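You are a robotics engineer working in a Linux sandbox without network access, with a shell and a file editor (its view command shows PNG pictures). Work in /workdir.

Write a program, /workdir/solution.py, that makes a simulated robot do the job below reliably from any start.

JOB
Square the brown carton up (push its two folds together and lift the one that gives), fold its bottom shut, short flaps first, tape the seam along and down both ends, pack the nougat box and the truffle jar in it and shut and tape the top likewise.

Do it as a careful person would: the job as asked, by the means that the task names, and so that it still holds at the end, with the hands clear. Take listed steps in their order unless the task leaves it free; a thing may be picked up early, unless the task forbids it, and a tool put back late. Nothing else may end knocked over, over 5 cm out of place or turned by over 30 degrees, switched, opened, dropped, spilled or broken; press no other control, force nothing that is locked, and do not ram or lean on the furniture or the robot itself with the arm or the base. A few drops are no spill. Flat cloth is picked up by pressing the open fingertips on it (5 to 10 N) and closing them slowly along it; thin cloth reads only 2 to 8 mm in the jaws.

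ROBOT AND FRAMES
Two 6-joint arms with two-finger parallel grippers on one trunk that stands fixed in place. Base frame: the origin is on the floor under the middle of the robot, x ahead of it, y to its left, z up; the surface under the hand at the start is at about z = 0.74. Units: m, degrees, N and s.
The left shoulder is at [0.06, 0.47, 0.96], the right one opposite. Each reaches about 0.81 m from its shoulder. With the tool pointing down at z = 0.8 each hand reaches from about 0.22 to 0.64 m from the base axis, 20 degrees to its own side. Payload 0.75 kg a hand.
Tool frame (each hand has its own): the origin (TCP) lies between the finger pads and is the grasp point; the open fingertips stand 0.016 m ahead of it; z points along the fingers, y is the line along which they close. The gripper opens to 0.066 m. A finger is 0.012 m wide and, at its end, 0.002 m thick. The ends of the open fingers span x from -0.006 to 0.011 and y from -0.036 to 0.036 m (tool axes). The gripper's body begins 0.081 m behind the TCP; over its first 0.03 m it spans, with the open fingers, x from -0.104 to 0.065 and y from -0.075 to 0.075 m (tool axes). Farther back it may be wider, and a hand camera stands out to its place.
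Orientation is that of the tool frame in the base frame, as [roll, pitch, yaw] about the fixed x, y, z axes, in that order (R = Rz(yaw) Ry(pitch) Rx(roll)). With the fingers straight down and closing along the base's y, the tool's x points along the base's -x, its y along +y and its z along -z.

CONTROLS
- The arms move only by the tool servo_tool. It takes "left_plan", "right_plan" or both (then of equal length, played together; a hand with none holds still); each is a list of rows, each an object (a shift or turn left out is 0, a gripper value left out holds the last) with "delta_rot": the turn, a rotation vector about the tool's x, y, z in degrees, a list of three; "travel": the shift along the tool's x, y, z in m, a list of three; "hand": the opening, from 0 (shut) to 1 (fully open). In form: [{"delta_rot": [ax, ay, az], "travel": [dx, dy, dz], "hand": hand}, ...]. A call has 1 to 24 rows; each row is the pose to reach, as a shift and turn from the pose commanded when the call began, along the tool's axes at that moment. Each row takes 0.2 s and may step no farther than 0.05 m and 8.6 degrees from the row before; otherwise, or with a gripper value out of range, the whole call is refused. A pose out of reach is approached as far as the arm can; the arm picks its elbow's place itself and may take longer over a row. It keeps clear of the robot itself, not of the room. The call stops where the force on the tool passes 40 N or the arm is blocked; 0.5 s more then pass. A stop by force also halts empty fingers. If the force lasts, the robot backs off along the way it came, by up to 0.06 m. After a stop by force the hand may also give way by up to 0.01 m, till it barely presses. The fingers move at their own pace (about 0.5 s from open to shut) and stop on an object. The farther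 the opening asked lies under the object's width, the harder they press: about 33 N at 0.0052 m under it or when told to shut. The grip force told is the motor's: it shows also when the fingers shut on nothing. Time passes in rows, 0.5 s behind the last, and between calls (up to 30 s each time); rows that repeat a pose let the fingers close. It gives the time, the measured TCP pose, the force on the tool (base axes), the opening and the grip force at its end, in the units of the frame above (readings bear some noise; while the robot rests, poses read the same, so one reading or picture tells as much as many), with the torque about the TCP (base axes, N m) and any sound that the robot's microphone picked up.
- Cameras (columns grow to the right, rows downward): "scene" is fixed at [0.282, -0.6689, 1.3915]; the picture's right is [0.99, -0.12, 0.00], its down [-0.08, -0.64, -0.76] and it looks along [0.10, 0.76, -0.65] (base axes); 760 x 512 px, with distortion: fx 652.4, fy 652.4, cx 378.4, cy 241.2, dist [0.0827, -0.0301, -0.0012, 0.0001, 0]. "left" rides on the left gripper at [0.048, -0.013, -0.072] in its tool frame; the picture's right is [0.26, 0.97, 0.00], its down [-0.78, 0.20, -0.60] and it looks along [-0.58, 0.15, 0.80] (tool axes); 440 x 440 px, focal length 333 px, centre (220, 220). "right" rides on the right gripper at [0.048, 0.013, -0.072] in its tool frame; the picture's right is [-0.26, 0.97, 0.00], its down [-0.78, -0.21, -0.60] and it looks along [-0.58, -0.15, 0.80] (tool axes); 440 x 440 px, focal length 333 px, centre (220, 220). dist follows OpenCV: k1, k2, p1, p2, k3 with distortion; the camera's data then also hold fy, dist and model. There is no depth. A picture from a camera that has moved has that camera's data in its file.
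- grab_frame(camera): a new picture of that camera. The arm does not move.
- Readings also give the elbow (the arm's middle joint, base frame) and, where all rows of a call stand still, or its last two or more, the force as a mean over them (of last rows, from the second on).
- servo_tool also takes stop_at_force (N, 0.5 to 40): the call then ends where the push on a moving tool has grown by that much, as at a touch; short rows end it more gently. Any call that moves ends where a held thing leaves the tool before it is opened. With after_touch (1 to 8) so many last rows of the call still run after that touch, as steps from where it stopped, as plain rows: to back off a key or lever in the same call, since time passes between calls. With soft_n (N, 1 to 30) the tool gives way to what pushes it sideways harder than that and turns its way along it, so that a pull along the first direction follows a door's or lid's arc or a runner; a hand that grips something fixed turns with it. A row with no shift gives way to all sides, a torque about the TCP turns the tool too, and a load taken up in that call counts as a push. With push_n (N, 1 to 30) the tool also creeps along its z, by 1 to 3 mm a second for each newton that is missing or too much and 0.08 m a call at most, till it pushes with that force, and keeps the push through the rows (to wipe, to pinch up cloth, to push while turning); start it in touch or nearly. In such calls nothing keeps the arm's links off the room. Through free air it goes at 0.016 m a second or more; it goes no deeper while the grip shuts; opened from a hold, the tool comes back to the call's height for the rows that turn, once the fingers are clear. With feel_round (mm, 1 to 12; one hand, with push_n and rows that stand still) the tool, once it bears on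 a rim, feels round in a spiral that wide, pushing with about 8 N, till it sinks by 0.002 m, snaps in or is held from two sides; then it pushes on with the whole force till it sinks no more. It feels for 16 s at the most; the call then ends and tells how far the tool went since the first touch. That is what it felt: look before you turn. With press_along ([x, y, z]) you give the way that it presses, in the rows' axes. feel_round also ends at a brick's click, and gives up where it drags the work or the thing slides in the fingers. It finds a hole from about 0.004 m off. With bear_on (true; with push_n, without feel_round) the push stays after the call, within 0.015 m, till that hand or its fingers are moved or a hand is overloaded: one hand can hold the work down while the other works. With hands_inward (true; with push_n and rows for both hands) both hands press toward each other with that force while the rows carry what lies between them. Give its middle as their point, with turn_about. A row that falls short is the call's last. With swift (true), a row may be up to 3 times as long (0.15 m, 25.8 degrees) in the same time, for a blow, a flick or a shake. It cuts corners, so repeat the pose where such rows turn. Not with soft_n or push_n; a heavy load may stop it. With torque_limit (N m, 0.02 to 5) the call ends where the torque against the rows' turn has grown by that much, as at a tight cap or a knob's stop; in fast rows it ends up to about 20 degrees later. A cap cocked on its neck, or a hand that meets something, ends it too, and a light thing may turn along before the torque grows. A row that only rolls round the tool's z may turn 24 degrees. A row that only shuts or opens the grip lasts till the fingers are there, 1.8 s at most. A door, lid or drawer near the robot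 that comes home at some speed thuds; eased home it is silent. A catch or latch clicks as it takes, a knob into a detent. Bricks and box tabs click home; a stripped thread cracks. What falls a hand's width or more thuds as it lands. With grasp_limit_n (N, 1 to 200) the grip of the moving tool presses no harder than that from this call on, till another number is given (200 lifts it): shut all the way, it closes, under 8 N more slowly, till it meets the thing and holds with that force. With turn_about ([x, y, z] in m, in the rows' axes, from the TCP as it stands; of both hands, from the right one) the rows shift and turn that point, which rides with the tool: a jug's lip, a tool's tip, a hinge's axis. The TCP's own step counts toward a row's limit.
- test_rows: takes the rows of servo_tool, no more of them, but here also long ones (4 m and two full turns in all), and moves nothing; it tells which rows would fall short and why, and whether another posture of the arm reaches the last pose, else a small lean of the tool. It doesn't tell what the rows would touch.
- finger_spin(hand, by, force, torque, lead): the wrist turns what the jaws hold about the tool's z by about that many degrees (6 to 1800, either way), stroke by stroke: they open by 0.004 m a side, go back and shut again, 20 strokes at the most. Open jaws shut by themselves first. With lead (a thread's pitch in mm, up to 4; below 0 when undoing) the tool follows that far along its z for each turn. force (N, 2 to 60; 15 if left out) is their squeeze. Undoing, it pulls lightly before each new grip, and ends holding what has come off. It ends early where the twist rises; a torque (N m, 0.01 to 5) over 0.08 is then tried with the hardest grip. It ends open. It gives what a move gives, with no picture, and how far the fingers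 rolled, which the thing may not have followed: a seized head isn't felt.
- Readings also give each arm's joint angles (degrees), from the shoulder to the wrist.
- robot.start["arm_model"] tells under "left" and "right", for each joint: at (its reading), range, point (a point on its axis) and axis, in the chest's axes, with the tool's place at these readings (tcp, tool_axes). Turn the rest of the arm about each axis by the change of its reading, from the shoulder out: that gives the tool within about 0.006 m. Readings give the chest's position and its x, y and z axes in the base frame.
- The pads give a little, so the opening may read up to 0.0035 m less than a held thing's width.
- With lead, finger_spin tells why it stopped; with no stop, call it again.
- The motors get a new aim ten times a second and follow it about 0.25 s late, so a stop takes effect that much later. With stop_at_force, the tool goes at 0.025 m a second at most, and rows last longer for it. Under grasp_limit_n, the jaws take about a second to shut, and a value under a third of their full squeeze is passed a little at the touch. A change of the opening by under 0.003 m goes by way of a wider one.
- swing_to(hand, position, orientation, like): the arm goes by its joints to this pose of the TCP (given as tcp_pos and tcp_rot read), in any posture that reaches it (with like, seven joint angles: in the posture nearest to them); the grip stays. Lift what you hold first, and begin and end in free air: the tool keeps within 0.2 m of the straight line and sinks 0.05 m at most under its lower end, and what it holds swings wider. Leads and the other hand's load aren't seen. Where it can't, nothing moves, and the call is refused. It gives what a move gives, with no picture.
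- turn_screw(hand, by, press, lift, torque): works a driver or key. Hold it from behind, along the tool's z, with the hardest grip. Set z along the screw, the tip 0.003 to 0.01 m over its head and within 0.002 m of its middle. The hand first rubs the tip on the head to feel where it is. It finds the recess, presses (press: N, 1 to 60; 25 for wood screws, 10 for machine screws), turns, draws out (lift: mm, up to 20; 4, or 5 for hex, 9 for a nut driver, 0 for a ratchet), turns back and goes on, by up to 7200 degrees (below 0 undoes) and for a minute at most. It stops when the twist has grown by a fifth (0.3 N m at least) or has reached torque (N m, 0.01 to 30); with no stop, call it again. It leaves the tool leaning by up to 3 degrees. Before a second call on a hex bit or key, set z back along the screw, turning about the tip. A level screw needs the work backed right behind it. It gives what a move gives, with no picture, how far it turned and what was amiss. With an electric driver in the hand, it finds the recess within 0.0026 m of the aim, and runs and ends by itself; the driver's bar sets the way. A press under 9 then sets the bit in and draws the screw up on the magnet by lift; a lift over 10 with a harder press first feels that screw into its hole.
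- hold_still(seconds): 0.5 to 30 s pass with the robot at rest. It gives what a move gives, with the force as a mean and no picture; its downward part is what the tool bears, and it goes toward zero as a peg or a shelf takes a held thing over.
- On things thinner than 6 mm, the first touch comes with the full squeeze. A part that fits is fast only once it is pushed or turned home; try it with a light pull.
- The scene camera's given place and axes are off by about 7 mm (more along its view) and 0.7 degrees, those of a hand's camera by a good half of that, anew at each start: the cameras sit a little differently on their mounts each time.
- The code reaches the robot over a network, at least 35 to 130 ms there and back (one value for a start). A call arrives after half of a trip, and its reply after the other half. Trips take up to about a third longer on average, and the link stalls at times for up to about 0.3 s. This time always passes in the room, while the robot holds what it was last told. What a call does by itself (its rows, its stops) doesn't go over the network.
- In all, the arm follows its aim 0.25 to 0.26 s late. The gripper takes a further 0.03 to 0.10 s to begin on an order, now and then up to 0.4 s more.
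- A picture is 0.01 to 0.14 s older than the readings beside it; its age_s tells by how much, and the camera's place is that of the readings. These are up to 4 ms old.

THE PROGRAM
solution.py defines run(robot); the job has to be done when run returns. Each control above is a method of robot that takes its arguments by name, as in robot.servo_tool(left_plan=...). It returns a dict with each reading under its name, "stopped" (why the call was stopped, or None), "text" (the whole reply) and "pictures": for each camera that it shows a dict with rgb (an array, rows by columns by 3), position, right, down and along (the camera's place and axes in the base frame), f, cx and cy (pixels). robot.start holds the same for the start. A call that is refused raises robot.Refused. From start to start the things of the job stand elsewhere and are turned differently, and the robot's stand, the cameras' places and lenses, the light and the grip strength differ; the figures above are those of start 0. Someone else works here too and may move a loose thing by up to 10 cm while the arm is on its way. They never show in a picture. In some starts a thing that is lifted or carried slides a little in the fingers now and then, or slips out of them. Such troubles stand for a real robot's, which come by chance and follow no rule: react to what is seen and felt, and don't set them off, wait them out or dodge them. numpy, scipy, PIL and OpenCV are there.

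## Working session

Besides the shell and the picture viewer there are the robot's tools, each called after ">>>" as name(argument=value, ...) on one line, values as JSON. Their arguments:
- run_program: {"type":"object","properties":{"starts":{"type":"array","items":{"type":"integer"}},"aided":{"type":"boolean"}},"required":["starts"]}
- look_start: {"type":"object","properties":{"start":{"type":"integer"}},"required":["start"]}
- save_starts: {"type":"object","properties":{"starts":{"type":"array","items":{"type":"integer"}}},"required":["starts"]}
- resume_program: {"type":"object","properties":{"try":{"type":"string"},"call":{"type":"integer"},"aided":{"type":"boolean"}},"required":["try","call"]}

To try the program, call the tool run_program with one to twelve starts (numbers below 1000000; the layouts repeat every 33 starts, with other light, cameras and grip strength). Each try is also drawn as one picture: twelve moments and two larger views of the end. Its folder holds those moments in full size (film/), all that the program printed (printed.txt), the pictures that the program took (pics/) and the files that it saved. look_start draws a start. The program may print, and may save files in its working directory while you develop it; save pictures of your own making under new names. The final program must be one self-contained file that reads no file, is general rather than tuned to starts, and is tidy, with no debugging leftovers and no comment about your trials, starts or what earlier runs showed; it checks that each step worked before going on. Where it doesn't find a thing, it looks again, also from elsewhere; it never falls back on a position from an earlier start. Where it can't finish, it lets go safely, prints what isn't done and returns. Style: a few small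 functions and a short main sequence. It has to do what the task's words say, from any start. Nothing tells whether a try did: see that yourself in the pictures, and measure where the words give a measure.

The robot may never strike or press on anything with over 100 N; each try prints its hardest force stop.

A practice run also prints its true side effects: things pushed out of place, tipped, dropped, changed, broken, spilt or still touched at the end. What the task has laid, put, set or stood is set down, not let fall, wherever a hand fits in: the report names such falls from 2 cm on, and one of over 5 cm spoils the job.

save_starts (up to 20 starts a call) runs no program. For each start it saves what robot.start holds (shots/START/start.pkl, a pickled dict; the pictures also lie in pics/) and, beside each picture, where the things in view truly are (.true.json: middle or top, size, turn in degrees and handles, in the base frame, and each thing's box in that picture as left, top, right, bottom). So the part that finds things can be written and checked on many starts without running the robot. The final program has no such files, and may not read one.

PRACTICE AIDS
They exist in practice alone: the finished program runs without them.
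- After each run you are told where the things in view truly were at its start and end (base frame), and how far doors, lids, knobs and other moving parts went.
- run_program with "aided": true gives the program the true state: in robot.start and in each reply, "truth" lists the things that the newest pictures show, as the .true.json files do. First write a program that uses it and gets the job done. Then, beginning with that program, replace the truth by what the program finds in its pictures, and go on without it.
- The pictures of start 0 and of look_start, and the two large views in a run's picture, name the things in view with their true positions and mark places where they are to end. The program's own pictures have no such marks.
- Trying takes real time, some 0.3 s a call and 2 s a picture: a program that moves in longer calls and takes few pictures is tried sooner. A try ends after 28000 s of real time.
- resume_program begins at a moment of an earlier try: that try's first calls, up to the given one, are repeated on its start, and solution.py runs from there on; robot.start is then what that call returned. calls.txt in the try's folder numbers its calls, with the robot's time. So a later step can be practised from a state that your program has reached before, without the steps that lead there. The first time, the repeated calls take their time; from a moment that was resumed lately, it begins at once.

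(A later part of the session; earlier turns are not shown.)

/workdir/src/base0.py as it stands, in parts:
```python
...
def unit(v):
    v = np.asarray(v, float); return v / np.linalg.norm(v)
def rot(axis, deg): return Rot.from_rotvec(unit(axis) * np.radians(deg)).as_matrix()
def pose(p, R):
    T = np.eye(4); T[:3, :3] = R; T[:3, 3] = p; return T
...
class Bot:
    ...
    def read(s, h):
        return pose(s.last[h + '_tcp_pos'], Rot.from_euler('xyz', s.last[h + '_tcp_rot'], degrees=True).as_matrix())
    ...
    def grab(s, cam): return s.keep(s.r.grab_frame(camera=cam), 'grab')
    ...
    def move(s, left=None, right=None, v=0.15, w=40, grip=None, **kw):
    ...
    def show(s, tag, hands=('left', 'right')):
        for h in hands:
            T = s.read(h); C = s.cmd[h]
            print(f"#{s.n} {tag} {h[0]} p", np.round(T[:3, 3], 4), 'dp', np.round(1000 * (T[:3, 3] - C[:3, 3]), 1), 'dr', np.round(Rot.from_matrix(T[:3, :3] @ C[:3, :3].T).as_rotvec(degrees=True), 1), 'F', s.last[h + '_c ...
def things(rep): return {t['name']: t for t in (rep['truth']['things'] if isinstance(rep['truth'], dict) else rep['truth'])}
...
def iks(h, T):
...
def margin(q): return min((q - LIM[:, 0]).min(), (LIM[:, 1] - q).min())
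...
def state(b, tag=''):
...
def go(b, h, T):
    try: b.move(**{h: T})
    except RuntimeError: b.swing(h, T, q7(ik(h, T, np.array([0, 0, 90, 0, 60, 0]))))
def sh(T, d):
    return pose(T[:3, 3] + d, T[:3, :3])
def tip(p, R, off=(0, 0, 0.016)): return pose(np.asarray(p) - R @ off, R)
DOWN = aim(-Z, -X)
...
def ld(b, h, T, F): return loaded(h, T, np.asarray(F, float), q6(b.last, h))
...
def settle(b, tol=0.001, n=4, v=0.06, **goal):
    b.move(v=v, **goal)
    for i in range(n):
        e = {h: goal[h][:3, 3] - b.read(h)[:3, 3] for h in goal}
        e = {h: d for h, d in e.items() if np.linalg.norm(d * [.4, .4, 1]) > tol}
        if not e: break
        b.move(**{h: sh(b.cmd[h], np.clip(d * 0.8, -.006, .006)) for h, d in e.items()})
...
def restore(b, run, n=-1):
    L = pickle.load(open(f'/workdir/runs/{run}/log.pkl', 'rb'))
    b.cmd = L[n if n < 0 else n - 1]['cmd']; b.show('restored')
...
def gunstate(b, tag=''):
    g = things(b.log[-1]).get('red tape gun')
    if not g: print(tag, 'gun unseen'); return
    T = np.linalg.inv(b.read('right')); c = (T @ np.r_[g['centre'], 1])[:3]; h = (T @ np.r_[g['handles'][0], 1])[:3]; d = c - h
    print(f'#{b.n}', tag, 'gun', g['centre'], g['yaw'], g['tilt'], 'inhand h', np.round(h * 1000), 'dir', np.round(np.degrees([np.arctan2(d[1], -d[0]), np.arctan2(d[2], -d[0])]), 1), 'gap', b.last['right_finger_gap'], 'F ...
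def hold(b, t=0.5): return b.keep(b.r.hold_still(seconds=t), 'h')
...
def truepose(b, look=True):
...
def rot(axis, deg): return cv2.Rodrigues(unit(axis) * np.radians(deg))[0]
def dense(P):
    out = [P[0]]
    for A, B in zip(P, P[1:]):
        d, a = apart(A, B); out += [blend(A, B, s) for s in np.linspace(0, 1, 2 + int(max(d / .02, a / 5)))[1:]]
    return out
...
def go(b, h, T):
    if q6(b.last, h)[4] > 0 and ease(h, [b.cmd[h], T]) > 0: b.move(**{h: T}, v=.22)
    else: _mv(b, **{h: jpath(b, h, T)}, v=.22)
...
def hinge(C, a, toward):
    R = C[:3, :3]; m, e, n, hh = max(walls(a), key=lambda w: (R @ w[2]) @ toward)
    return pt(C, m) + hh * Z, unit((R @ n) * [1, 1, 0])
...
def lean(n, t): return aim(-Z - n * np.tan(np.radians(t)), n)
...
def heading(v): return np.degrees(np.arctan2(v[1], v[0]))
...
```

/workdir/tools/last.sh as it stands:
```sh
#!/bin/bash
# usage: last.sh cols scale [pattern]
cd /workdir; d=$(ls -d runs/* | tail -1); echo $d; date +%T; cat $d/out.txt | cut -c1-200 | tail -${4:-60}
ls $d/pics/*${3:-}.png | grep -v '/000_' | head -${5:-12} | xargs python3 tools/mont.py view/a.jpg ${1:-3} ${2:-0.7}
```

View /workdir/start0/pics/000_scene.png

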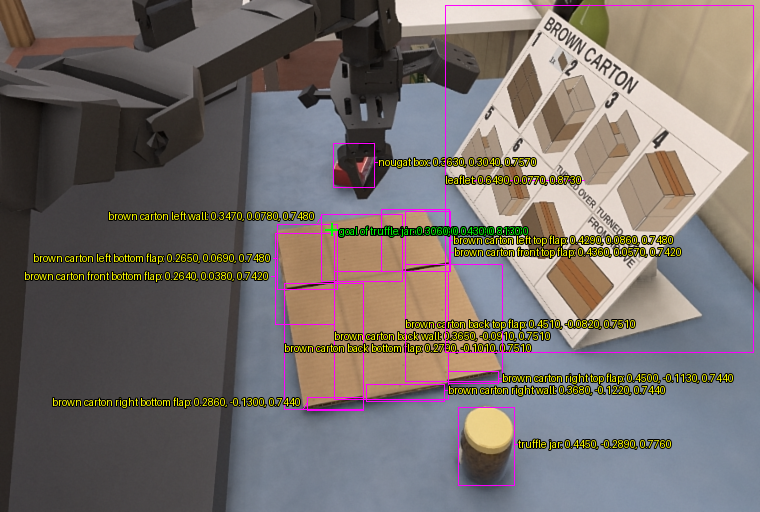

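```bash
cd /workdir && cat tools/mont.py tools/cam.py tools/fit0.py; ls view pics; cat runs/032_start26/out.txt | cut -c1-250; ls runs/032_start26/pics; cat shots/26/pics/*scene*.true.json | head -c 6000
```

```text
import sys,cv2,numpy as np
def mont(files,out,cols=3,scale=1.0,crop=None,label=True):
    ims=[]
    for f in files:
        im=cv2.imread(f) if isinstance(f,str) else f
        if crop: im=im[crop[1]:crop[3],crop[0]:crop[2]]
        im=cv2.resize(im,None,fx=scale,fy=scale,interpolation=cv2.INTER_AREA if scale<1 else cv2.INTER_CUBIC)
        if label and isinstance(f,str): cv2.putText(im,f[-34:],(3,12),0,0.4,(0,255,255),1)
        ims.append(im)
    h=max(i.shape[0] for i in ims);w=max(i.shape[1] for i in ims)
    rows=(len(ims)+cols-1)//cols
    M=np.zeros((h*rows,w*cols,3),np.uint8)
    for k,i in enumerate(ims): M[k//cols*h:k//cols*h+i.shape[0],k%cols*w:k%cols*w+i.shape[1]]=i
    cv2.imwrite(out,M)
if __name__=='__main__':
    out,cols,scale=sys.argv[1],int(sys.argv[2]),float(sys.argv[3])
    fs=sys.argv[4:];crop=None
    if fs[0].startswith('c='): crop=[int(x) for x in fs[0][2:].split(',')];fs=fs[1:]
    mont(fs,out,cols,scale,crop)
import numpy as np,cv2
def project(p,P):
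    P=np.asarray(P,float)-p['position']
    x=P@p['right'];y=P@p['down'];z=P@p['along'];x=x/z;y=y/z
    if 'dist' in p:
        k1,k2,p1,p2,k3=p['dist'];r=x*x+y*y;k=1+r*(k1+r*(k2+r*k3))
        x,y=x*k+2*p1*x*y+p2*(r+2*x*x),y*k+p1*(r+2*y*y)+2*p2*x*y
    return np.stack([p['f']*x+p['cx'],p.get('fy',p['f'])*y+p['cy']],-1)
def ortho(p,c,yaw,w,h,res):
    u,v=np.meshgrid((np.arange(int(w/res))*res-w/2),(h/2-np.arange(int(h/res))*res))
    a=np.radians(yaw);P=np.stack([c[0]+u*np.cos(a)-v*np.sin(a),c[1]+u*np.sin(a)+v*np.cos(a),np.full_like(u,c[2])],-1)
    m=project(p,P).astype(np.float32)
    return cv2.remap(np.ascontiguousarray(p['rgb'][...,::-1]),m[...,0],m[...,1],cv2.INTER_CUBIC)
def grid(im,res,step=0.01):
    h,w=im.shape[:2];o=im.copy()
    for k in range(-100,100):
        col=(0,255,255) if k%5==0 else (0,160,0)
        x=int(round(w/2+k*step/res));y=int(round(h/2+k*step/res))
        cv2.line(o,(x,0),(x,h),col,1);cv2.line(o,(0,y),(w,y),col,1)
    return cv2.addWeighted(o,0.3,im,0.7,0)
import sys;sys.path.insert(0,'/workdir/tools')
exec(open('/workdir/src/base0.py').read())
from cam import *
from mont import mont
from scipy.optimize import least_squares
np.set_printoptions(precision=2,suppress=True,linewidth=200)
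def panels(alpha, flaps=np.zeros((2,4))):
    d=0.14*np.array([np.cos(np.radians(alpha)),np.sin(np.radians(alpha)),0])
    C=np.array([-0.1*X-d/2,0.1*X-d/2,0.1*X+d/2,-0.1*X+d/2]);out=[]
    for i in range(4):
        a,b=C[i],C[(i+1)%4];e=unit(b-a);n=np.cross(e,Z);h=(0.0505,0.047)[i%2];m=(a+b)/2+0.0015*n;l=np.linalg.norm(b-a)/2
        out.append((m,e*l,Z*h,n*0.0015))
        for k,s in enumerate((1,-1)):
            f=np.radians(flaps[k][i]);dd=s*Z*np.cos(f)-n*np.sin(f);nn=n*np.cos(f)+s*Z*np.sin(f)
            out.append((m+s*h*Z+dd*0.0355,e*(l-0.003),dd*0.0355,nn*0.0015))
    return np.array(out)
def samples(n=10):
    t=(np.arange(n)+.5)/n*2-1;S=[];D=[]
    for w in (-1,1):
        for s in (-1,1):
            S+=[[1,x,s,w] for x in t];D+=[[0,1,0,0]]*n
            S+=[[1,s,x,w] for x in t];D+=[[0,0,1,0]]*n
    return np.array(S),np.array(D)
CORN=np.array([[1,a,b,c] for a in(-1,1) for b in(-1,1) for c in (-1,1)])
def world(T,P):
    P=P@T[:3,:3].T;P[:,0]+=T[:3,3];return P
def silhouette(p,P):
    h,w=p['rgb'].shape[:2];M=np.zeros((h*4,w*4),np.uint8)
    for c in project(p,CORN@P): cv2.fillConvexPoly(M,cv2.convexHull(np.int32(np.round(c*4))),1)
    S,D=samples();pts=(S@P).reshape(-1,3);d=(D@P).reshape(-1,3)
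    u=project(p,pts);t=project(p,pts+d*.01)-u;t/=np.linalg.norm(t,axis=1)[:,None];n=t[:,::-1]*[1,-1]
    ok=(u>8).all(1)&(u<[w-8,h-8]).all(1);pts,u,n=pts[ok],u[ok],n[ok]
    at=lambda v:M[np.int32(np.round(v[:,1]*4)),np.int32(np.round(v[:,0]*4))]
    a=(at(u+.45*n)==0)&(at(u+5*n)==0);b=(at(u-.45*n)==0)&(at(u-5*n)==0)
    n[b]*=-1;k=a^b
    return pts[k],u[k],n[k]
def moved(p,x,about):
    R=Rot.from_rotvec(x[:3]).as_matrix();q=dict(p)
    for k in('right','down','along'):q[k]=R@p[k]
    q['position']=about+R@(p['position']-about)+x[3:];return q
def fitcam(p,P,about):
    im=p['rgb'].astype(np.float32);br=im[...,0]-im[...,2];lum=im.mean(2)
    x=np.zeros(6)
    for rng in (35,25,15,8,5,3,3,3):
        q=moved(p,x,about);pts,u,n=silhouette(q,P)
        s=np.arange(-rng-3,rng+3.01,.5);m=np.float32(u[:,None]+s[None,:,None]*n[:,None])-.5
        B=cv2.remap(br,m[...,0],m[...,1],cv2.INTER_LINEAR,borderMode=cv2.BORDER_REPLICATE);Lm=cv2.remap(lum,m[...,0],m[...,1],cv2.INTER_LINEAR)
        g=B[:,4:-8]-B[:,8:-4];g=g*((B[:,:-12]>25)&(B[:,12:]<-8)&(Lm[:,12:]>55))
        i=g.argmax(1);ok=g.max(1)>15;r=np.arange(len(i))
        W=np.stack([B[r,i+k] for k in range(13)],1);fr=(W-W[:,-1:])/(W[:,:1]-W[:,-1:]+1e-6)
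        off=s[i]+(fr.sum(1)-.5)*.5
        tg=(u+off[:,None]*n)[ok];pts=pts[ok];n=n[ok]
        R=least_squares(lambda x:np.r_[((project(moved(p,x,about),pts)-tg)*n).sum(1),x[3:]*(rng>8)*2000],x,loss='cauchy',f_scale=rng/6,x_scale=[.01]*3+[.003]*3);x=R.x
    cov=np.linalg.inv(R.jac.T@R.jac)
    return x,np.median(np.abs(R.fun)),len(pts),(pts,tg,n),np.sqrt(np.diag(cov))
pics:

view:
a.jpg
b.jpg
#0 restored l p [0.3716 0.0185 0.924 ] dp [13.7 -0.8 20.7] dr [-3.3 -1.9  1.6] F [6.9, -3.2, 11.6] gap 0.0
#0 restored r p [ 0.4494 -0.431   0.8126] dp [-0.8  9.1  4.6] dr [ 0.3 -0.5  1.1] F [1.6, -0.9, 0.5] gap 0.046
#2 t=302  Bb=44 Bf=52 Bl=87 Br=86 a=89.6 ([0.403, 0.089, 0.861], 148.0, 90) 
#10 gripped gun [0.489, -0.415, 0.769] 10.0 0 inhand h [ 57.   2. -12.] dir [ 9.6 10.7] gap 0.0219 F [3.3, 0.0, 6.8] M [0.08, 0.31, -0.04] 
#11 lifted gun [0.48, -0.41, 0.9] 11.0 33 inhand h [ 38.   0. -34.] dir [13.1 41.5] gap 0.0219 F [0.9, 0.3, -10.9] M [-0.03, 0.03, -0.03] 
[[-0.749 -0.013  0.662 -0.185]
 [-0.01   1.     0.009  0.034]
 [-0.662  0.    -0.749 -0.   ]
 [ 0.     0.     0.     1.   ]]
#19 t=326 f 50 Bb=52 Bf=52 Bl=87 Br=87 a=89.6 ([0.405, 0.09, 0.861], 147.0, 90) 
#20 t=327 f 60 Bb=62 Bf=62 Bl=87 Br=87 a=89.8 ([0.406, 0.092, 0.861], 146.0, 90) 
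#21 t=328 f 70 Bb=73 Bf=73 Bl=88 Br=88 a=89.8 ([0.406, 0.092, 0.861], 146.0, 90) 
#22 t=329 f 80 Bb=86 Bf=86 Bl=89 Br=89 a=89.8 ([0.406, 0.092, 0.861], 146.0, 90) 
#23 t=330 f 90 Bb=90 Bf=90 Bl=90 Br=90 a=89.8 ([0.406, 0.092, 0.861], 146.0, 90) 
#23  l p [0.3001 0.0684 0.929 ] dp [ 3.3 -8.5 24.2] dr [-2.1 -3.1 -0.6] F [-0.3, -0.1, 15.7] gap 0.0347
#23  r p [ 0.4498 -0.4328  0.9279] dp [ -7.3   6.1 -10.1] dr [0.3 1.6 0.6] F [3.5, -0.4, -7.3] gap 0.0219
~^^^^^^^^^^^^^^^^^^^^^^^^^^^^^^^^^^^^^^^^
  File "solution.py", line 131, in _move
    if p is not None: check(s, h, p)
                      ~~~~~^^^^^^^^^
  File "solution.py", line 125, in check
    if n is None or np.abs(n - q).max() > 40: raise RuntimeError(f'unreachable {h} {np.round(blend(A, B, s)[:3, 3], 3)} {np.round(q)} {np.round(iks(h, blend(A, B, s)))}')
                                              ^^^^^^^^^^^^^^^^^^^^^^^^^^^^^^^^^^^^^^^^^^^^^^^^^^^^^^^^^^^^^^^^^^^^^^^^^^^^^^^^^^^^^^^^^^^^^^^^^^^^^^^^^^^^^^^^^^^^^^^^^^^^
RuntimeError: unreachable right [ 0.362 -0.143  1.112] [  59.  -13.  110.  -36.   38. -172.] [[ 54. -13. 110. -27.  34. 179.]
 [ 54. -13. 110. 153. -34.  -1.]]

262_scene.json
262_scene.png
286_scene.json
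286_scene.png
{"time_s": 0.0, "things": [{"name": "brown carton", "centre": [0.455, 0.02, 0.742], "size": [0.2, 0.101, 0.004], "yaw": -90.0, "tilt": 0, "foot_top_z": [0.74, 0.743]}, {"name": "nougat box", "centre": [0.508, 0.251, 0.757], "size": [0.13, 0.05, 0.034], "yaw": -147.0, "tilt": 0, "foot_top_z": [0.74, 0.774], "box": [341, 164, 408, 216]}, {"name": "brown carton inside", "top": [0.41, 0.02, 0.813], "size": [0.188, 0.128], "yaw": -90.0}, {"name": "truffle jar", "centre": [0.363, -0.264, 0.776], "size": [0.052, 0.052, 0.072], "yaw": -54.0, "tilt": 0, "foot_top_z": [0.74, 0.812], "box": [313, 408, 357, 474]}, {"name": "brown carton back bottom flap", "centre": [0.369, -0.12, 0.751], "handles": [[0.341, -0.152, 0.751]], "moves": "turns", "axis": [0.0, -1.0, 0.0], "pivot": [0.404, -0.12, 0.751], "now": 0.0, "shut_open": [90.0, 0.0], "box": [296, 303, 362, 422]}, {"name": "brown carton left bottom flap", "centre": [0.373, 0.05, 0.748], "handles": [[0.345, 0.028, 0.749]], "moves": "turns", "axis": [0.0, -1.0, 0.03], "pivot": [0.408, 0.05, 0.748], "now": 0.0, "shut_open": [90.0, 0.0], "box": [292, 246, 344, 308]}, {"name": "brown carton front bottom flap", "centre": [0.369, 0.02, 0.742], "handles": [[0.341, 0.052, 0.742]], "moves": "turns", "axis": [0.0, 1.0, 0.0], "pivot": [0.404, 0.02, 0.742], "now": 0.0, "shut_open": [90.0, 0.0], "box": [291, 253, 341, 309]}, {"name": "brown carton left wall", "centre": [0.455, 0.05, 0.748], "moves": "turns", "axis": [-1.0, 0.0, 0.0], "pivot": [0.455, -0.02, 0.749], "now": 2.0, "shut_open": [90.0, 0.0], "box": [332, 238, 402, 301]}, {"name": "brown carton back wall", "centre": [0.455, -0.12, 0.751], "moves": "turns", "axis": [-1.0, 0.0, 0.0], "pivot": [0.455, -0.22, 0.749], "now": 178.0, "shut_open": [90.0, 0.0], "box": [341, 292, 438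, 416]}, {"name": "brown carton right wall", "centre": [0.455, -0.15, 0.744], "moves": "turns", "axis": [-1.0, 0.0, 0.0], "pivot": [0.455, -0.08, 0.743], "now": 2.0, "shut_open": [90.0, 0.0], "box": [365, 403, 435, 416]}, {"name": "brown carton left top flap", "centre": [0.537, 0.05, 0.748], "handles": [[0.565, 0.05, 0.748]], "moves": "turns", "axis": [0.0, 1.0, -0.03], "pivot": [0.502, 0.05, 0.748], "now": 0.0, "shut_open": [90.0, 0.0], "box": [385, 234, 444, 293]}, {"name": "brown carton back top flap", "centre": [0.541, -0.12, 0.751], "handles": [[0.569, -0.12, 0.751]], "moves": "turns", "axis": [0.0, 1.0, 0.0], "pivot": [0.506, -0.12, 0.751], "now": 0.0, "shut_open": [90.0, 0.0], "box": [405, 288, 487, 400]}, {"name": "brown carton right top flap", "centre": [0.537, -0.15, 0.744], "handles": [[0.565, -0.15, 0.744]], "moves": "turns", "axis": [0.0, -1.0, 0.03], "pivot": [0.502, -0.15, 0.744], "now": -0.0, "shut_open": [90.0, 0.0], "box": [438, 392, 483, 402]}, {"name": "brown carton front top flap", "centre": [0.541, 0.02, 0.742], "handles": [[0.569, 0.02, 0.742]], "moves": "turns", "axis": [0.0, -1.0, 0.0], "pivot": [0.506, 0.02, 0.742], "now": 0.0, "shut_open": [90.0, 0.0], "box": [404, 235, 446, 294]}, {"name": "red tape gun", "centre": [0.489, -0.416, 0.769], "size": [0.307, 0.125, 0.058], "yaw": 10.0, "tilt": 0, "foot_top_z": [0.74, 0.798], "handles": [[0.4, -0.449, 0.769]], "box": [449, 474, 563, 516]}]}
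```

```bash
cd /workdir && ls runs/032_start26/ runs/032_start26/film; for r in 004_start2 005_start14 005_start26 005_start27 006_start26 007_start26; do echo $r; ls runs/$r/pics/*.png | xargs -n1 basename | tr '\n' ' '; echo; done
```

```text
runs/032_start26/:
calls.txt
film
film.png
log.pkl
out.txt
pics
printed.txt
solution.py

runs/032_start26/film:
00_260s.png
01_275s.png
02_275s.png
03_290s.png
04_290s.png
05_300s.png
06_300s.png
07_320s.png
08_320s.png
09_330s.png
10_330s.png
11_338s.png
004_start2
000_left.png 000_right.png 000_scene.png 003_right.png 006_right.png 008_right.png 012_right.png 014_right.png 018_right.png 019_scene.png 
005_start14
000_left.png 000_right.png 000_scene.png 
005_start26
000_left.png 000_right.png 000_scene.png 002_scene.png 004_left.png 006_left.png 009_left.png 011_left.png 013_left.png 016_left.png 018_left.png 020_left.png 023_left.png 025_left.png 028_left.png 030_left.png 032_left.png 035_left.png 037_left.png 039_left.png 042_left.png 044_left.png 046_left.png 049_left.png 051_left.png 053_left.png 057_right.png 060_right.png 062_right.png 064_right.png 067_right.png 069_right.png 071_right.png 074_right.png 076_right.png 079_right.png 081_right.png 083_right.png 086_right.png 088_right.png 090_right.png 093_right.png 095_right.png 097_right.png 100_right.png 102_right.png 104_right.png 107_right.png 
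005_start27
000_left.png 000_right.png 000_scene.png 
006_start26
000_left.png 000_right.png 000_scene.png 022_scene.png 023_left.png 024_right.png 029_scene.png 036_scene.png 041_scene.png 045_scene.png 050_scene.png 053_scene.png 
007_start26
000_left.png 000_right.png 000_scene.png 014_scene.png 019_scene.png 030_scene.png 038_scene.png 
```

View /workdir/runs/032_start26/pics/286_scene.png

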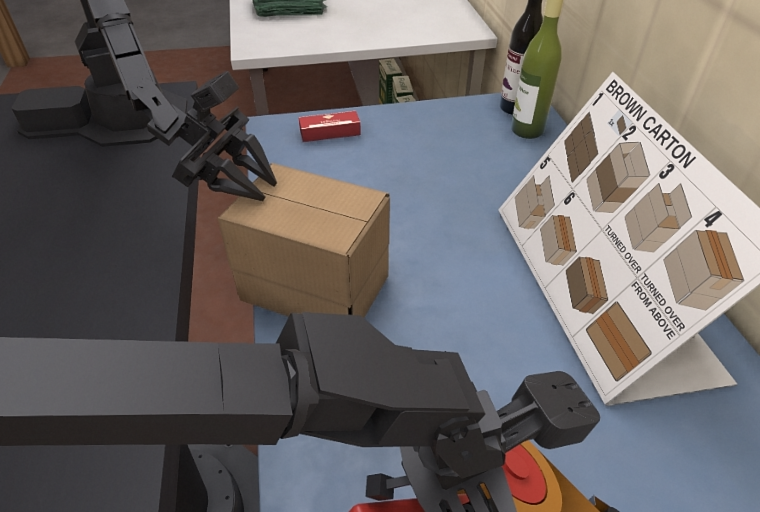

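```bash
cd /workdir && python3 tools/mont.py view/a.jpg 3 1.0 runs/004_start2/pics/0{03,06,08,12,14,18}_right.png
```

```text
(no output)
```

View /workdir/view/a.jpg

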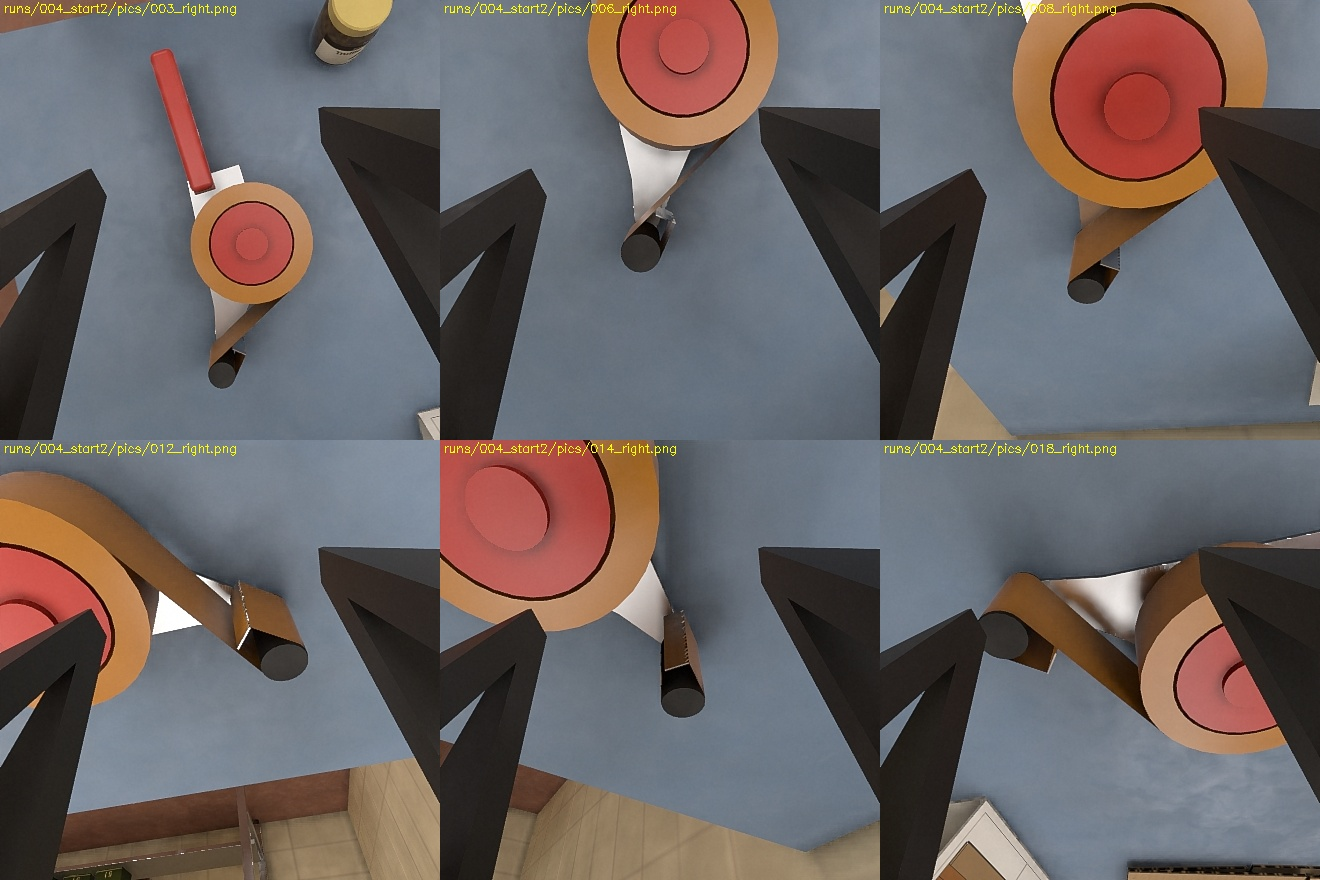

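```bash
cd /workdir && cat > exp/an4.py <<'E'
exec(open('/workdir/src/base0.py').read())
np.set_printoptions(precision=0,suppress=True,linewidth=200)
def path(c,hd,beta,a=-.185,flip=0,th0=85,z0=.913):
    H=pose([a,.034,0],rot(Y,-beta)@DOWN@rot(Z,180*flip)); B=rot(Z,hd); f=B[:,0]
    gun=lambda x,z,th: pose(np.r_[c,z0]+f*x+z*Z,B@rot(Y,th)@rot(X,90))@H
    return [gun(.14,-.05,th0),gun(.115,-.05,th0),gun(.115,0,th0),gun(.1,.012,th0),gun(0,.012,55),gun(-.1,.012,30),gun(-.115,0,25),gun(-.115,-.05,25),gun(-.115,-.05,65)]
def sc(P):
    Q=[iks('right',T) for T in dense(P)]
    if not all(Q): return None
    o=[]
    for k in (0,1):
        q=np.array([x[k] for x in Q])
        o.append(-500 if np.abs(np.diff(q,axis=0)).max()>60 else min(min(margin(x),abs(x[4])-8,x[2]-25) for x in q))
    return np.round(o)
if __name__=='__main__':
  for flip,beta in ((0,41),(0,20),(1,30)):
    print('flip',flip,beta)
    for c in ((.37,.03),(.42,0),(.42,-.1),(.45,-.2),(.42,.08)):
        print(c,[ (hd,*map(int,s)) for hd in (-70,-50,-35,-20,0,20,40) if (s:=sc(path(c,hd,beta,flip=flip))) is not None and max(s)>0])
  for T in path((.366,.032),-34,41): print(np.array(iks('right',T)).ravel())
E
python3 exp/an4.py
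```

```text
flip 0 41
(0.37, 0.03) []
(0.42, 0) []
(0.42, -0.1) []
(0.45, -0.2) []
(0.42, 0.08) []
flip 0 20
(0.37, 0.03) []
(0.42, 0) []
(0.42, -0.1) []
(0.45, -0.2) [(0, 8, -500)]
(0.42, 0.08) []
flip 1 30
(0.37, 0.03) [(-35, 8, -500), (-20, 9, -500)]
(0.42, 0) [(-35, 14, -500), (-20, 6, -500)]
(0.42, -0.1) [(-50, 4, -500), (-35, 7, -500), (0, -500, 1)]
(0.45, -0.2) [(-50, 8, -500), (-35, 3, -500), (0, -500, 3)]
(0.42, 0.08) [(-20, 11, -500)]
[  41.   19.   79.   15.   34.  154.   41.   19.   79. -165.  -34.  -26.]
[  44.   18.   81.   11.   33.  159.   44.   18.   81. -169.  -33.  -21.]
[  44.   17.   72.    9.   42.  162.   44.   17.   72. -171.  -42.  -18.]
[  46.   17.   71.    7.   44.  165.   46.   17.   71. -173.  -44.  -15.]
[  78.   23.   69.  -51.   55. -156.   78.   23.   69.  129.  -55.   24.]
[  97.   57.   26.  -69.   81. -167.   97.   57.   26.  111.  -81.   13.]
[]
[  99.   70.   16.  -73.   83. -167.   99.   70.   16.  107.  -83.   13.]
[  85.   30.   65.  -48.   55. -144.   85.   30.   65.  132.  -55.   36.]
```

```bash
cd /workdir && cat > exp/an5.py <<'E'
exec(open('/workdir/exp/an4.py').read().split("if __name__")[0])
def path(c,hd,beta,a=-.185,flip=0,th0=80,z0=.913):
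    H=pose([a,.034,0],rot(Y,-beta)@DOWN@rot(Z,180*flip)); B=rot(Z,hd); f=B[:,0]
    gun=lambda x,z,th: pose(np.r_[c,z0]+f*x+z*Z,B@rot(Y,th)@rot(X,90))@H
    return [gun(.13,-.05,th0),gun(.115,-.05,th0),gun(.115,0,th0),gun(.1,.012,th0),gun(0,.012,58),gun(-.1,.012,35),gun(-.115,0,35),gun(-.115,-.05,35),gun(-.115,-.05,65)]
for flip,beta in ((0,41),(1,30)):
    print('flip',flip,beta)
    for c in ((.42,0),(.42,-.1),(.42,-.2),(.35,-.1),(.48,-.1),(.48,-.25)):
        print(c,[ (hd,*map(int,s)) for hd in range(-80,130,10) if (s:=sc(path(c,hd,beta,flip=flip))) is not None and max(s)>0])
E
python3 exp/an5.py | sed 's/-500/x/g'
```

```text
flip 0 41
(0.42, 0) []
(0.42, -0.1) []
(0.42, -0.2) [(-70, 9, 10), (20, 13, 6)]
(0.35, -0.1) [(-50, -3, 7), (30, 8, 8)]
(0.48, -0.1) []
(0.48, -0.25) []
flip 1 30
(0.42, 0) [(-40, 6, x), (-30, 12, x), (-20, 7, x)]
(0.42, -0.1) [(-60, 4, 4), (-40, 9, x), (-30, 6, x), (-20, 1, x), (10, x, 7)]
(0.42, -0.2) [(-80, 6, 6), (-70, 3, 3), (-50, 9, x), (-40, 6, x), (-30, 3, x), (10, -2, 10), (20, x, 12)]
(0.35, -0.1) [(-60, 10, 10), (-40, 3, x), (-30, 7, x), (-20, 4, x), (20, x, 9), (30, x, 14)]
(0.48, -0.1) [(-60, 3, 3), (-50, 5, x), (-40, 10, x), (-30, 5, x)]
(0.48, -0.25) [(-80, 4, 4), (-60, 8, x), (-50, 6, x), (-40, 2, x), (0, x, 13)]
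```

```bash
cd /workdir && cat > exp/e15.py <<'E'
def inhand(b):
    g = things(b.log[-1])['red tape gun']; T = b.read('right'); c = np.array(g['centre']); h = np.array(g['handles'][0])
    R = Rot.align_vectors([unit(c - h), -T[:3, 1]], [unit([0.0935, 0.0175, 0]), Y], weights=[np.inf, 1])[0].as_matrix()
    G = pose(h + R @ [0.236, -0.034, 0], R); return np.linalg.inv(G) @ T
def main(b):
    restore(b, '031_start26'); b.grab('scene'); C, a = truepose(b); n = hinge(C, a, Y)[1]; s = np.cross(Z, n)
    b.move(left=sh(b.cmd['left'], .1 * Z + .05 * n), v=.06); state(b)
    g = things(b.log[-1])['red tape gun']
    Rg = rot(Z, g['yaw']); G = pose(np.array(g['handles'][0]) + Rg @ [0.236, -0.034, 0], Rg)
    H = pose([-0.176, 0.034, -0.001], rot(Z, -10) @ rot(Y, -15) @ DOWN @ rot(Z, 180))
    print(np.round(iks('right', G @ H)))
    b.move(right=sh(b.cmd['right'], .08 * Z)); go(b, 'right', sh(G @ H, 0.12 * Z))
    b.move(right=sh(G @ H, 0.04 * Z)); settle(b, right=G @ H)
    b.move(grip={'right': 0}); hold(b); gunstate(b, 'gripped')
    b.move(right=sh(G @ H, 0.17 * Z), v=0.08); b.grab('right'); b.grab('scene'); gunstate(b, 'lifted'); H = inhand(b); print(np.round(H, 3))
    C, a = truepose(b); c = C[:3, 3] + .052 * Z; n = hinge(C, a, Y)[1]; s = np.cross(Z, n); B = rot(Z, heading(-s))
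    gun = lambda x, z, th: pose(c - s * x + z * Z, B @ rot(Y, th) @ rot(X, 90)) @ H
    print(np.round(iks('right', sh(gun(.14, .03, 60), -.15 * n))))
    go(b, 'right', sh(gun(.14, .03, 60), -.15 * n)); b.move(right=sh(gun(.14, -.04, 85), -.12 * n)); b.grab('scene'); gunstate(b); H = inhand(b); print(np.round(H, 3))
    L = lambda z, F=0: ld(b, 'left', tip(c + .065 * s + z * Z, lean(s, 55), (.008, 0, .016)), -F * Z)
    b.move(grip={'left': 1}); go(b, 'left', L(.09)); settle(b, left=L(.05))
    for f in (50, 60, 70, 80, 90):
        r = .054; b.move(left=L(r * np.cos(np.radians(f)), (f - 40) / 50 * 16), grip={'left': (2 * (.0715 - r * np.sin(np.radians(f)))) / .066}, v=.04)
    b.move(right=gun(.14, -.04, 85)); b.grab('scene'); b.grab('left'); b.grab('right'); gunstate(b); state(b); b.show('')
E
cat src/base0.py exp/e15.py > solution.py
```

```text
(no output)
```

>>> resume_program(try="runs/031_start26", call=210, aided=true)

```text
start 26: the program ran to its end; ended at 312 s after 7 calls; force stops 1, the hardest at 43 N; side effects: none; picture: runs/033_start26/film.png
truly, at the start (base frame, m): brown carton middle [0.455, 0.02, 0.742], turned -90.0 degrees; nougat box middle [0.508, 0.251, 0.757], turned -147.0 degrees; brown carton inside top [0.41, 0.02, 0.813], turned -90.0 degrees; truffle jar middle [0.363, -0.264, 0.776], turned -54.0 degrees; brown carton back bottom flap middle [0.369, -0.12, 0.751], turned to 0.0 degrees (shut 90.0, open 0.0); brown carton left bottom flap middle [0.373, 0.05, 0.748], turned to 0.0 degrees (shut 90.0, open 0.0); brown carton front bottom flap middle [0.369, 0.02, 0.742], turned to 0.0 degrees (shut 90.0, open 0.0); brown carton left wall middle [0.455, 0.05, 0.748], turned to 2.0 degrees (shut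 90.0, open 0.0); brown carton back wall middle [0.455, -0.12, 0.751], turned to 178.0 degrees (shut 90.0, open 0.0); brown carton right wall middle [0.455, -0.15, 0.744], turned to 2.0 degrees (shut 90.0, open 0.0); brown carton left top flap middle [0.537, 0.05, 0.748], turned to 0.0 degrees (shut 90.0, open 0.0); brown carton back top flap middle [0.541, -0.12, 0.751], turned to 0.0 degrees (shut 90.0, open 0.0); brown carton right top flap middle [0.537, -0.15, 0.744], turned to -0.0 degrees (shut 90.0, open 0.0); brown carton front top flap middle [0.541, 0.02, 0.742], turned to 0.0 degrees (shut 90.0, open 0.0); red tape gun middle [0.489, -0.416, 0.769], turned 10.0 degrees
truly, at the end (base frame, m): brown carton middle [0.402, 0.089, 0.861], turned 148.0 degrees; nougat box middle [0.451, 0.496, 0.757], turned -178.0 degrees; brown carton front bottom flap middle [0.387, 0.065, 0.934], turned to 52.9 degrees (shut 90.0, open 0.0); red tape gun middle [0.508, -0.413, 0.769], turned 9.0 degrees; brown carton back bottom flap middle [0.339, -0.011, 0.938], turned to 44.5 degrees (shut 90.0, open 0.0); brown carton right bottom flap middle [0.308, 0.063, 0.91], turned to 86.7 degrees (shut 90.0, open 0.0); brown carton left bottom flap middle [0.42, -0.007, 0.91], turned to 87.2 degrees (shut 90.0, open 0.0); brown carton back wall middle [0.325, -0.032, 0.861], turned to 90.4 degrees (shut 90.0, open 0.0); brown carton left wall middle [0.45, -0.026, 0.861], turned to 89.6 degrees (shut 90.0, open 0.0); brown carton left top flap middle [0.45, -0.026, 0.779], turned to 0.0 degrees (shut 90.0, open 0.0); brown carton back top flap middle [0.326, -0.032, 0.775], turned to 0.7 degrees (shut 90.0, open 0.0)
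truly, parts that move: brown carton back bottom flap turns from 90 (shut) to 0 (open) degrees: 0 at the start, 0 to 44.5 on the way, 44.5 at the end; brown carton left bottom flap turns from 90 (shut) to 0 (open) degrees: 0 at the start, 0 to 90 on the way, 87.2 at the end; brown carton front bottom flap turns from 90 (shut) to 0 (open) degrees: 0 at the start, 0 to 90.3 on the way, 52.9 at the end; brown carton left wall turns from 90 (shut) to 0 (open) degrees: 2 at the start, 2 to 89.7 on the way, 89.6 at the end; brown carton back wall turns from 90 (shut) to 0 (open) degrees: 178 at the start, 90.3 to 178 on the way, 90.4 at the end; brown carton right wall turns from 90 (shut) to 0 (open) degrees: 2 at the start, 2 to 2 on the way, 2 at the end; brown carton left top flap turns from 90 (shut) to 0 (open) degrees: 0 at the start, 0 to 0 on the way, 0 at the end; brown carton back top flap turns from 90 (shut) to 0 (open) degrees: 0 at the start, 0 to 2.2 on the way, 0.7 at the end
```

```bash
cd /workdir && tools/last.sh 3 0.7
```

```text
runs/033_start26
12:46:03
#0 restored l p [0.3716 0.0185 0.924 ] dp [13.7 -0.8 20.7] dr [-3.3 -1.9  1.6] F [6.9, -3.2, 11.6] gap 0.0
#0 restored r p [ 0.4494 -0.431   0.8126] dp [-0.8  9.1  4.6] dr [ 0.3 -0.5  1.1] F [1.6, -0.9, 0.5] gap 0.046
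#2 t=302  Bb=44 Bf=52 Bl=87 a=89.6 ([0.402, 0.089, 0.861], 148.0, 90) 
[[   5.   24.  121.   -4.   20. -171.]
 [   5.   24.  121.  176.  -20.    9.]]
STOPPED 6 stopped in row 4 (right hand): the force on the tool passed its limit at 43 N (the readings are from after the stop); the commanded pose is now the measured one
#7 stop l p [0.3815 0.0613 0.9949] dp [-1.5 -1.3 -8.4] dr [ 0.2  0.8 -0. ] F [-3.4, 1.1, 0.0] gap 0.0
#7 stop r p [ 0.4738 -0.4279  0.8068] dp [0. 0. 0.] dr [0. 0. 0.] F [0.1, -0.2, -0.5] gap 0.046
Traceback (most recent call last):
  File "solution.py", line 227, in run
    try: main(b)
         ~~~~^^^
  File "solution.py", line 337, in main
    b.move(right=sh(G @ H, 0.04 * Z)); settle(b, right=G @ H)
                                       ~~~~~~^^^^^^^^^^^^^^^^
  File "solution.py", line 151, in settle
    b.move(v=v, **goal)
    ~~~~~~^^^^^^^^^^^^^
  File "solution.py", line 132, in _move
    return _mv(s, left, right, **kw)
  File "solution.py", line 68, in move
    if 'stop_at_force' not in kw: s.grab('scene'); s.show('stop'); raise ValueError('stopped')
                                                                   ^^^^^^^^^^^^^^^^^^^^^^^^^^^
ValueError: stopped
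```

View /workdir/view/a.jpg

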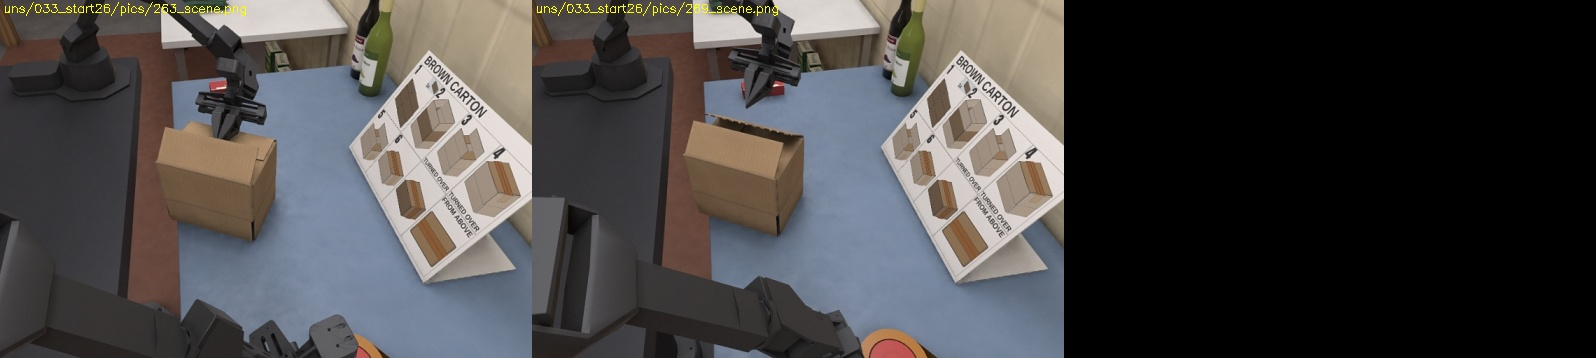

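```bash
cd /workdir && python3 - <<'E'
s=open('exp/e15.py').read()
s=s.replace("[-0.176, 0.034, -0.001]","[-0.19, 0.034, 0.0]").replace("b.move(right=sh(G @ H, 0.04 * Z)); settle(b, right=G @ H)","b.grab('right'); settle(b, right=sh(G @ H, 0.04 * Z)); b.grab('right'); settle(b, right=G @ H); b.grab('right')")
open('exp/e15.py','w').write(s)
E
cat runs/033_start26/calls.txt | tail -8 | cut -c1-200; python3 - <<'E'
import pickle,numpy as np
L=pickle.load(open('/workdir/runs/033_start26/log.pkl','rb'))
for l in L:
    if 'right_tcp_pos' in l: print(l['n'],l['right_tcp_pos'],l['right_tcp_rot'],l['right_joint angles'],np.round(l['cmd']['right'][:3,3],3))
E
python3 tools/mont.py view/a.jpg 2 0.8 runs/033_start26/film/1[01]*
```

```text
210 299.4 s servo_tool
211 299.6 s grab_frame
212 302.2 s servo_tool
213 303.6 s servo_tool
214 308.6 s servo_tool
215 309.8 s servo_tool
216 311.3 s servo_tool
217 311.4 s grab_frame
2 [0.4492, -0.4305, 0.8122] [179.1, 30.7, -170.1] [3.8, 13.8, 0.0, 133.8, 64.7, 4.4, -70.0] [ 0.45  -0.44   0.808]
3 [0.4405, -0.4311, 0.8798] [179.0, 29.0, -170.1] [3.8, 1.3, 0.0, 131.5, 12.3, 18.9, -17.1] [ 0.45  -0.44   0.888]
4 [0.4528, -0.4317, 0.8878] [-179.2, -14.5, -0.2] [6.0, 7.3, 0.0, 117.0, -1.2, 41.2, -173.2] [ 0.459 -0.439  0.888]
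5 [0.4585, -0.4307, 0.8134] [-179.3, -15.2, 0.1] [6.1, 17.4, 0.0, 120.4, -1.9, 27.0, -172.6] [ 0.459 -0.439  0.808]
6 [0.4738, -0.4279, 0.8068] [-178.5, -19.3, -1.0] [6.2, 19.3, 0.0, 120.3, -2.4, 21.1, -171.0] [ 0.459 -0.439  0.768]
```

View /workdir/view/a.jpg

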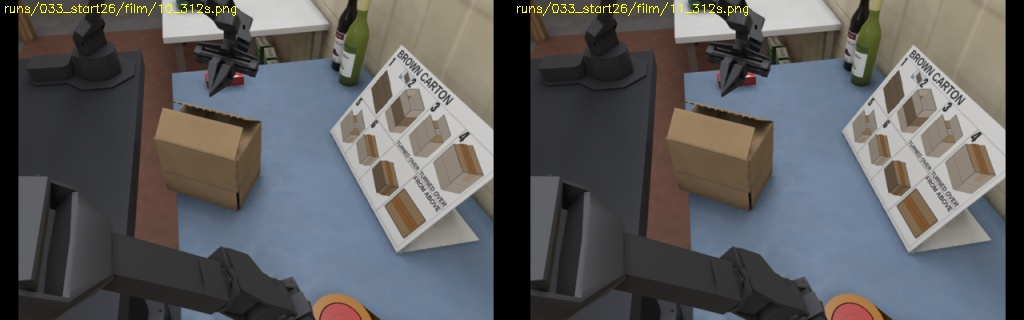

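```bash
cd /workdir && cat src/base0.py exp/e15.py > solution.py
```

```text
(no output)
```

>>> resume_program(try="runs/031_start26", call=210, aided=true)

```text
start 26: the program ran to its end; ended at 312 s after 7 calls; force stops 0; side effects: none; picture: runs/034_start26/film.png
truly, at the start (base frame, m): brown carton middle [0.455, 0.02, 0.742], turned -90.0 degrees; nougat box middle [0.508, 0.251, 0.757], turned -147.0 degrees; brown carton inside top [0.41, 0.02, 0.813], turned -90.0 degrees; truffle jar middle [0.363, -0.264, 0.776], turned -54.0 degrees; brown carton back bottom flap middle [0.369, -0.12, 0.751], turned to 0.0 degrees (shut 90.0, open 0.0); brown carton left bottom flap middle [0.373, 0.05, 0.748], turned to 0.0 degrees (shut 90.0, open 0.0); brown carton front bottom flap middle [0.369, 0.02, 0.742], turned to 0.0 degrees (shut 90.0, open 0.0); brown carton left wall middle [0.455, 0.05, 0.748], turned to 2.0 degrees (shut 90.0, open 0.0); brown carton back wall middle [0.455, -0.12, 0.751], turned to 178.0 degrees (shut 90.0, open 0.0); brown carton right wall middle [0.455, -0.15, 0.744], turned to 2.0 degrees (shut 90.0, open 0.0); brown carton left top flap middle [0.537, 0.05, 0.748], turned to 0.0 degrees (shut 90.0, open 0.0); brown carton back top flap middle [0.541, -0.12, 0.751], turned to 0.0 degrees (shut 90.0, open 0.0); brown carton right top flap middle [0.537, -0.15, 0.744], turned to -0.0 degrees (shut 90.0, open 0.0); brown carton front top flap middle [0.541, 0.02, 0.742], turned to 0.0 degrees (shut 90.0, open 0.0); red tape gun middle [0.489, -0.416, 0.769], turned 10.0 degrees
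truly, at the end (base frame, m): brown carton middle [0.403, 0.089, 0.861], turned 148.0 degrees; nougat box middle [0.451, 0.496, 0.757], turned -178.0 degrees; brown carton front bottom flap middle [0.387, 0.065, 0.934], turned to 52.9 degrees (shut 90.0, open 0.0); red tape gun middle [0.489, -0.416, 0.769], turned 10.0 degrees; brown carton back bottom flap middle [0.339, -0.011, 0.938], turned to 44.5 degrees (shut 90.0, open 0.0); brown carton right bottom flap middle [0.308, 0.063, 0.91], turned to 86.7 degrees (shut 90.0, open 0.0); brown carton left bottom flap middle [0.42, -0.007, 0.91], turned to 87.3 degrees (shut 90.0, open 0.0); brown carton back wall middle [0.325, -0.032, 0.861], turned to 90.5 degrees (shut 90.0, open 0.0); brown carton left wall middle [0.45, -0.026, 0.861], turned to 89.5 degrees (shut 90.0, open 0.0); brown carton left top flap middle [0.45, -0.026, 0.779], turned to 0.0 degrees (shut 90.0, open 0.0); brown carton back top flap middle [0.325, -0.032, 0.775], turned to 0.8 degrees (shut 90.0, open 0.0)
truly, parts that move: brown carton back bottom flap turns from 90 (shut) to 0 (open) degrees: 0 at the start, 0 to 44.5 on the way, 44.5 at the end; brown carton left bottom flap turns from 90 (shut) to 0 (open) degrees: 0 at the start, 0 to 90 on the way, 87.3 at the end; brown carton front bottom flap turns from 90 (shut) to 0 (open) degrees: 0 at the start, 0 to 90.3 on the way, 52.9 at the end; brown carton left wall turns from 90 (shut) to 0 (open) degrees: 2 at the start, 2 to 89.7 on the way, 89.5 at the end; brown carton back wall turns from 90 (shut) to 0 (open) degrees: 178 at the start, 90.3 to 178 on the way, 90.5 at the end; brown carton right wall turns from 90 (shut) to 0 (open) degrees: 2 at the start, 2 to 2 on the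 way, 2 at the end; brown carton left top flap turns from 90 (shut) to 0 (open) degrees: 0 at the start, 0 to 0 on the way, 0 at the end; brown carton back top flap turns from 90 (shut) to 0 (open) degrees: 0 at the start, 0 to 2.2 on the way, 0.8 at the end
```

```bash
cd /workdir && tools/last.sh 4 0.6
```

```text
runs/034_start26
12:47:05
#0 restored l p [0.3716 0.0185 0.924 ] dp [13.7 -0.8 20.7] dr [-3.3 -1.9  1.6] F [6.9, -3.2, 11.6] gap 0.0
#0 restored r p [ 0.4494 -0.431   0.8126] dp [-0.8  9.1  4.6] dr [ 0.3 -0.5  1.1] F [1.6, -0.9, 0.5] gap 0.046
#2 t=302  Bb=44 Bf=52 Bl=87 a=89.5 ([0.403, 0.089, 0.861], 148.0, 90) 
[[   5.   23.  124.   -4.   18. -171.]
 [   5.   23.  124.  176.  -18.    9.]]
^^^^^^^^^^^^^^^^^^^^^^^^^^^^^
  File "solution.py", line 131, in _move
    if p is not None: check(s, h, p)
                      ~~~~~^^^^^^^^^
  File "solution.py", line 125, in check
    if n is None or np.abs(n - q).max() > 40: raise RuntimeError(f'unreachable {h} {np.round(blend(A, B, s)[:3, 3], 3)} {np.round(q)} {np.round(iks(h, blend(A, B, s)))}')
                                              ^^^^^^^^^^^^^^^^^^^^^^^^^^^^^^^^^^^^^^^^^^^^^^^^^^^^^^^^^^^^^^^^^^^^^^^^^^^^^^^^^^^^^^^^^^^^^^^^^^^^^^^^^^^^^^^^^^^^^^^^^^^^
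RuntimeError: unreachable right [ 0.445 -0.45   0.805] [   5.   16.  124.   -1.   25. -174.] [[   3.   17.  124.   -2.   24. -175.]
 [   3.   17.  124.  178.  -24.    5.]]
```

View /workdir/view/a.jpg

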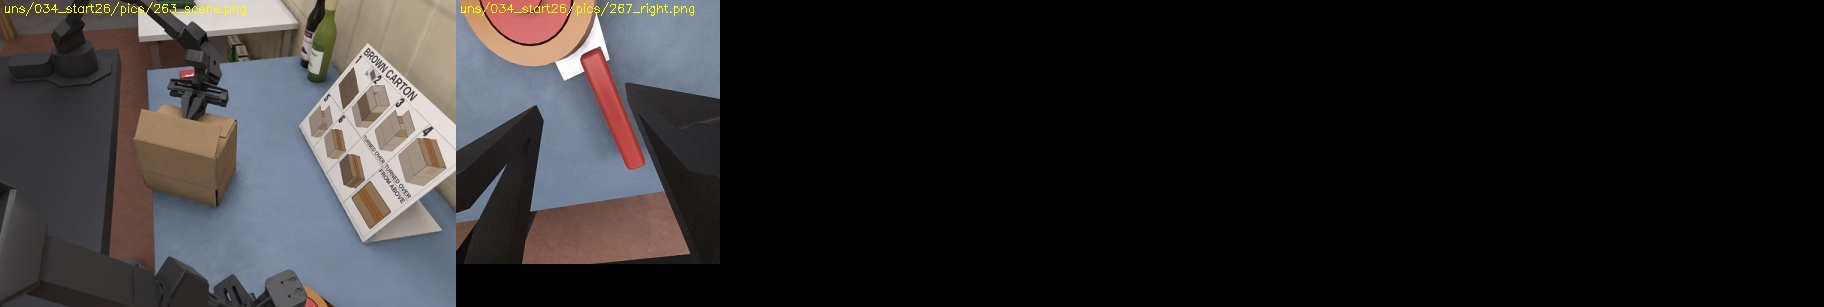

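```bash
cd /workdir && sed -i 's/rot(Z, -10) @ rot(Y, -15)/rot(Z, -17) @ rot(Y, -15)/; s/-0.19, 0.034, 0.0/-0.192, 0.034, 0.0/' exp/e15.py && cat src/base0.py exp/e15.py > solution.py
```

```text
(no output)
```

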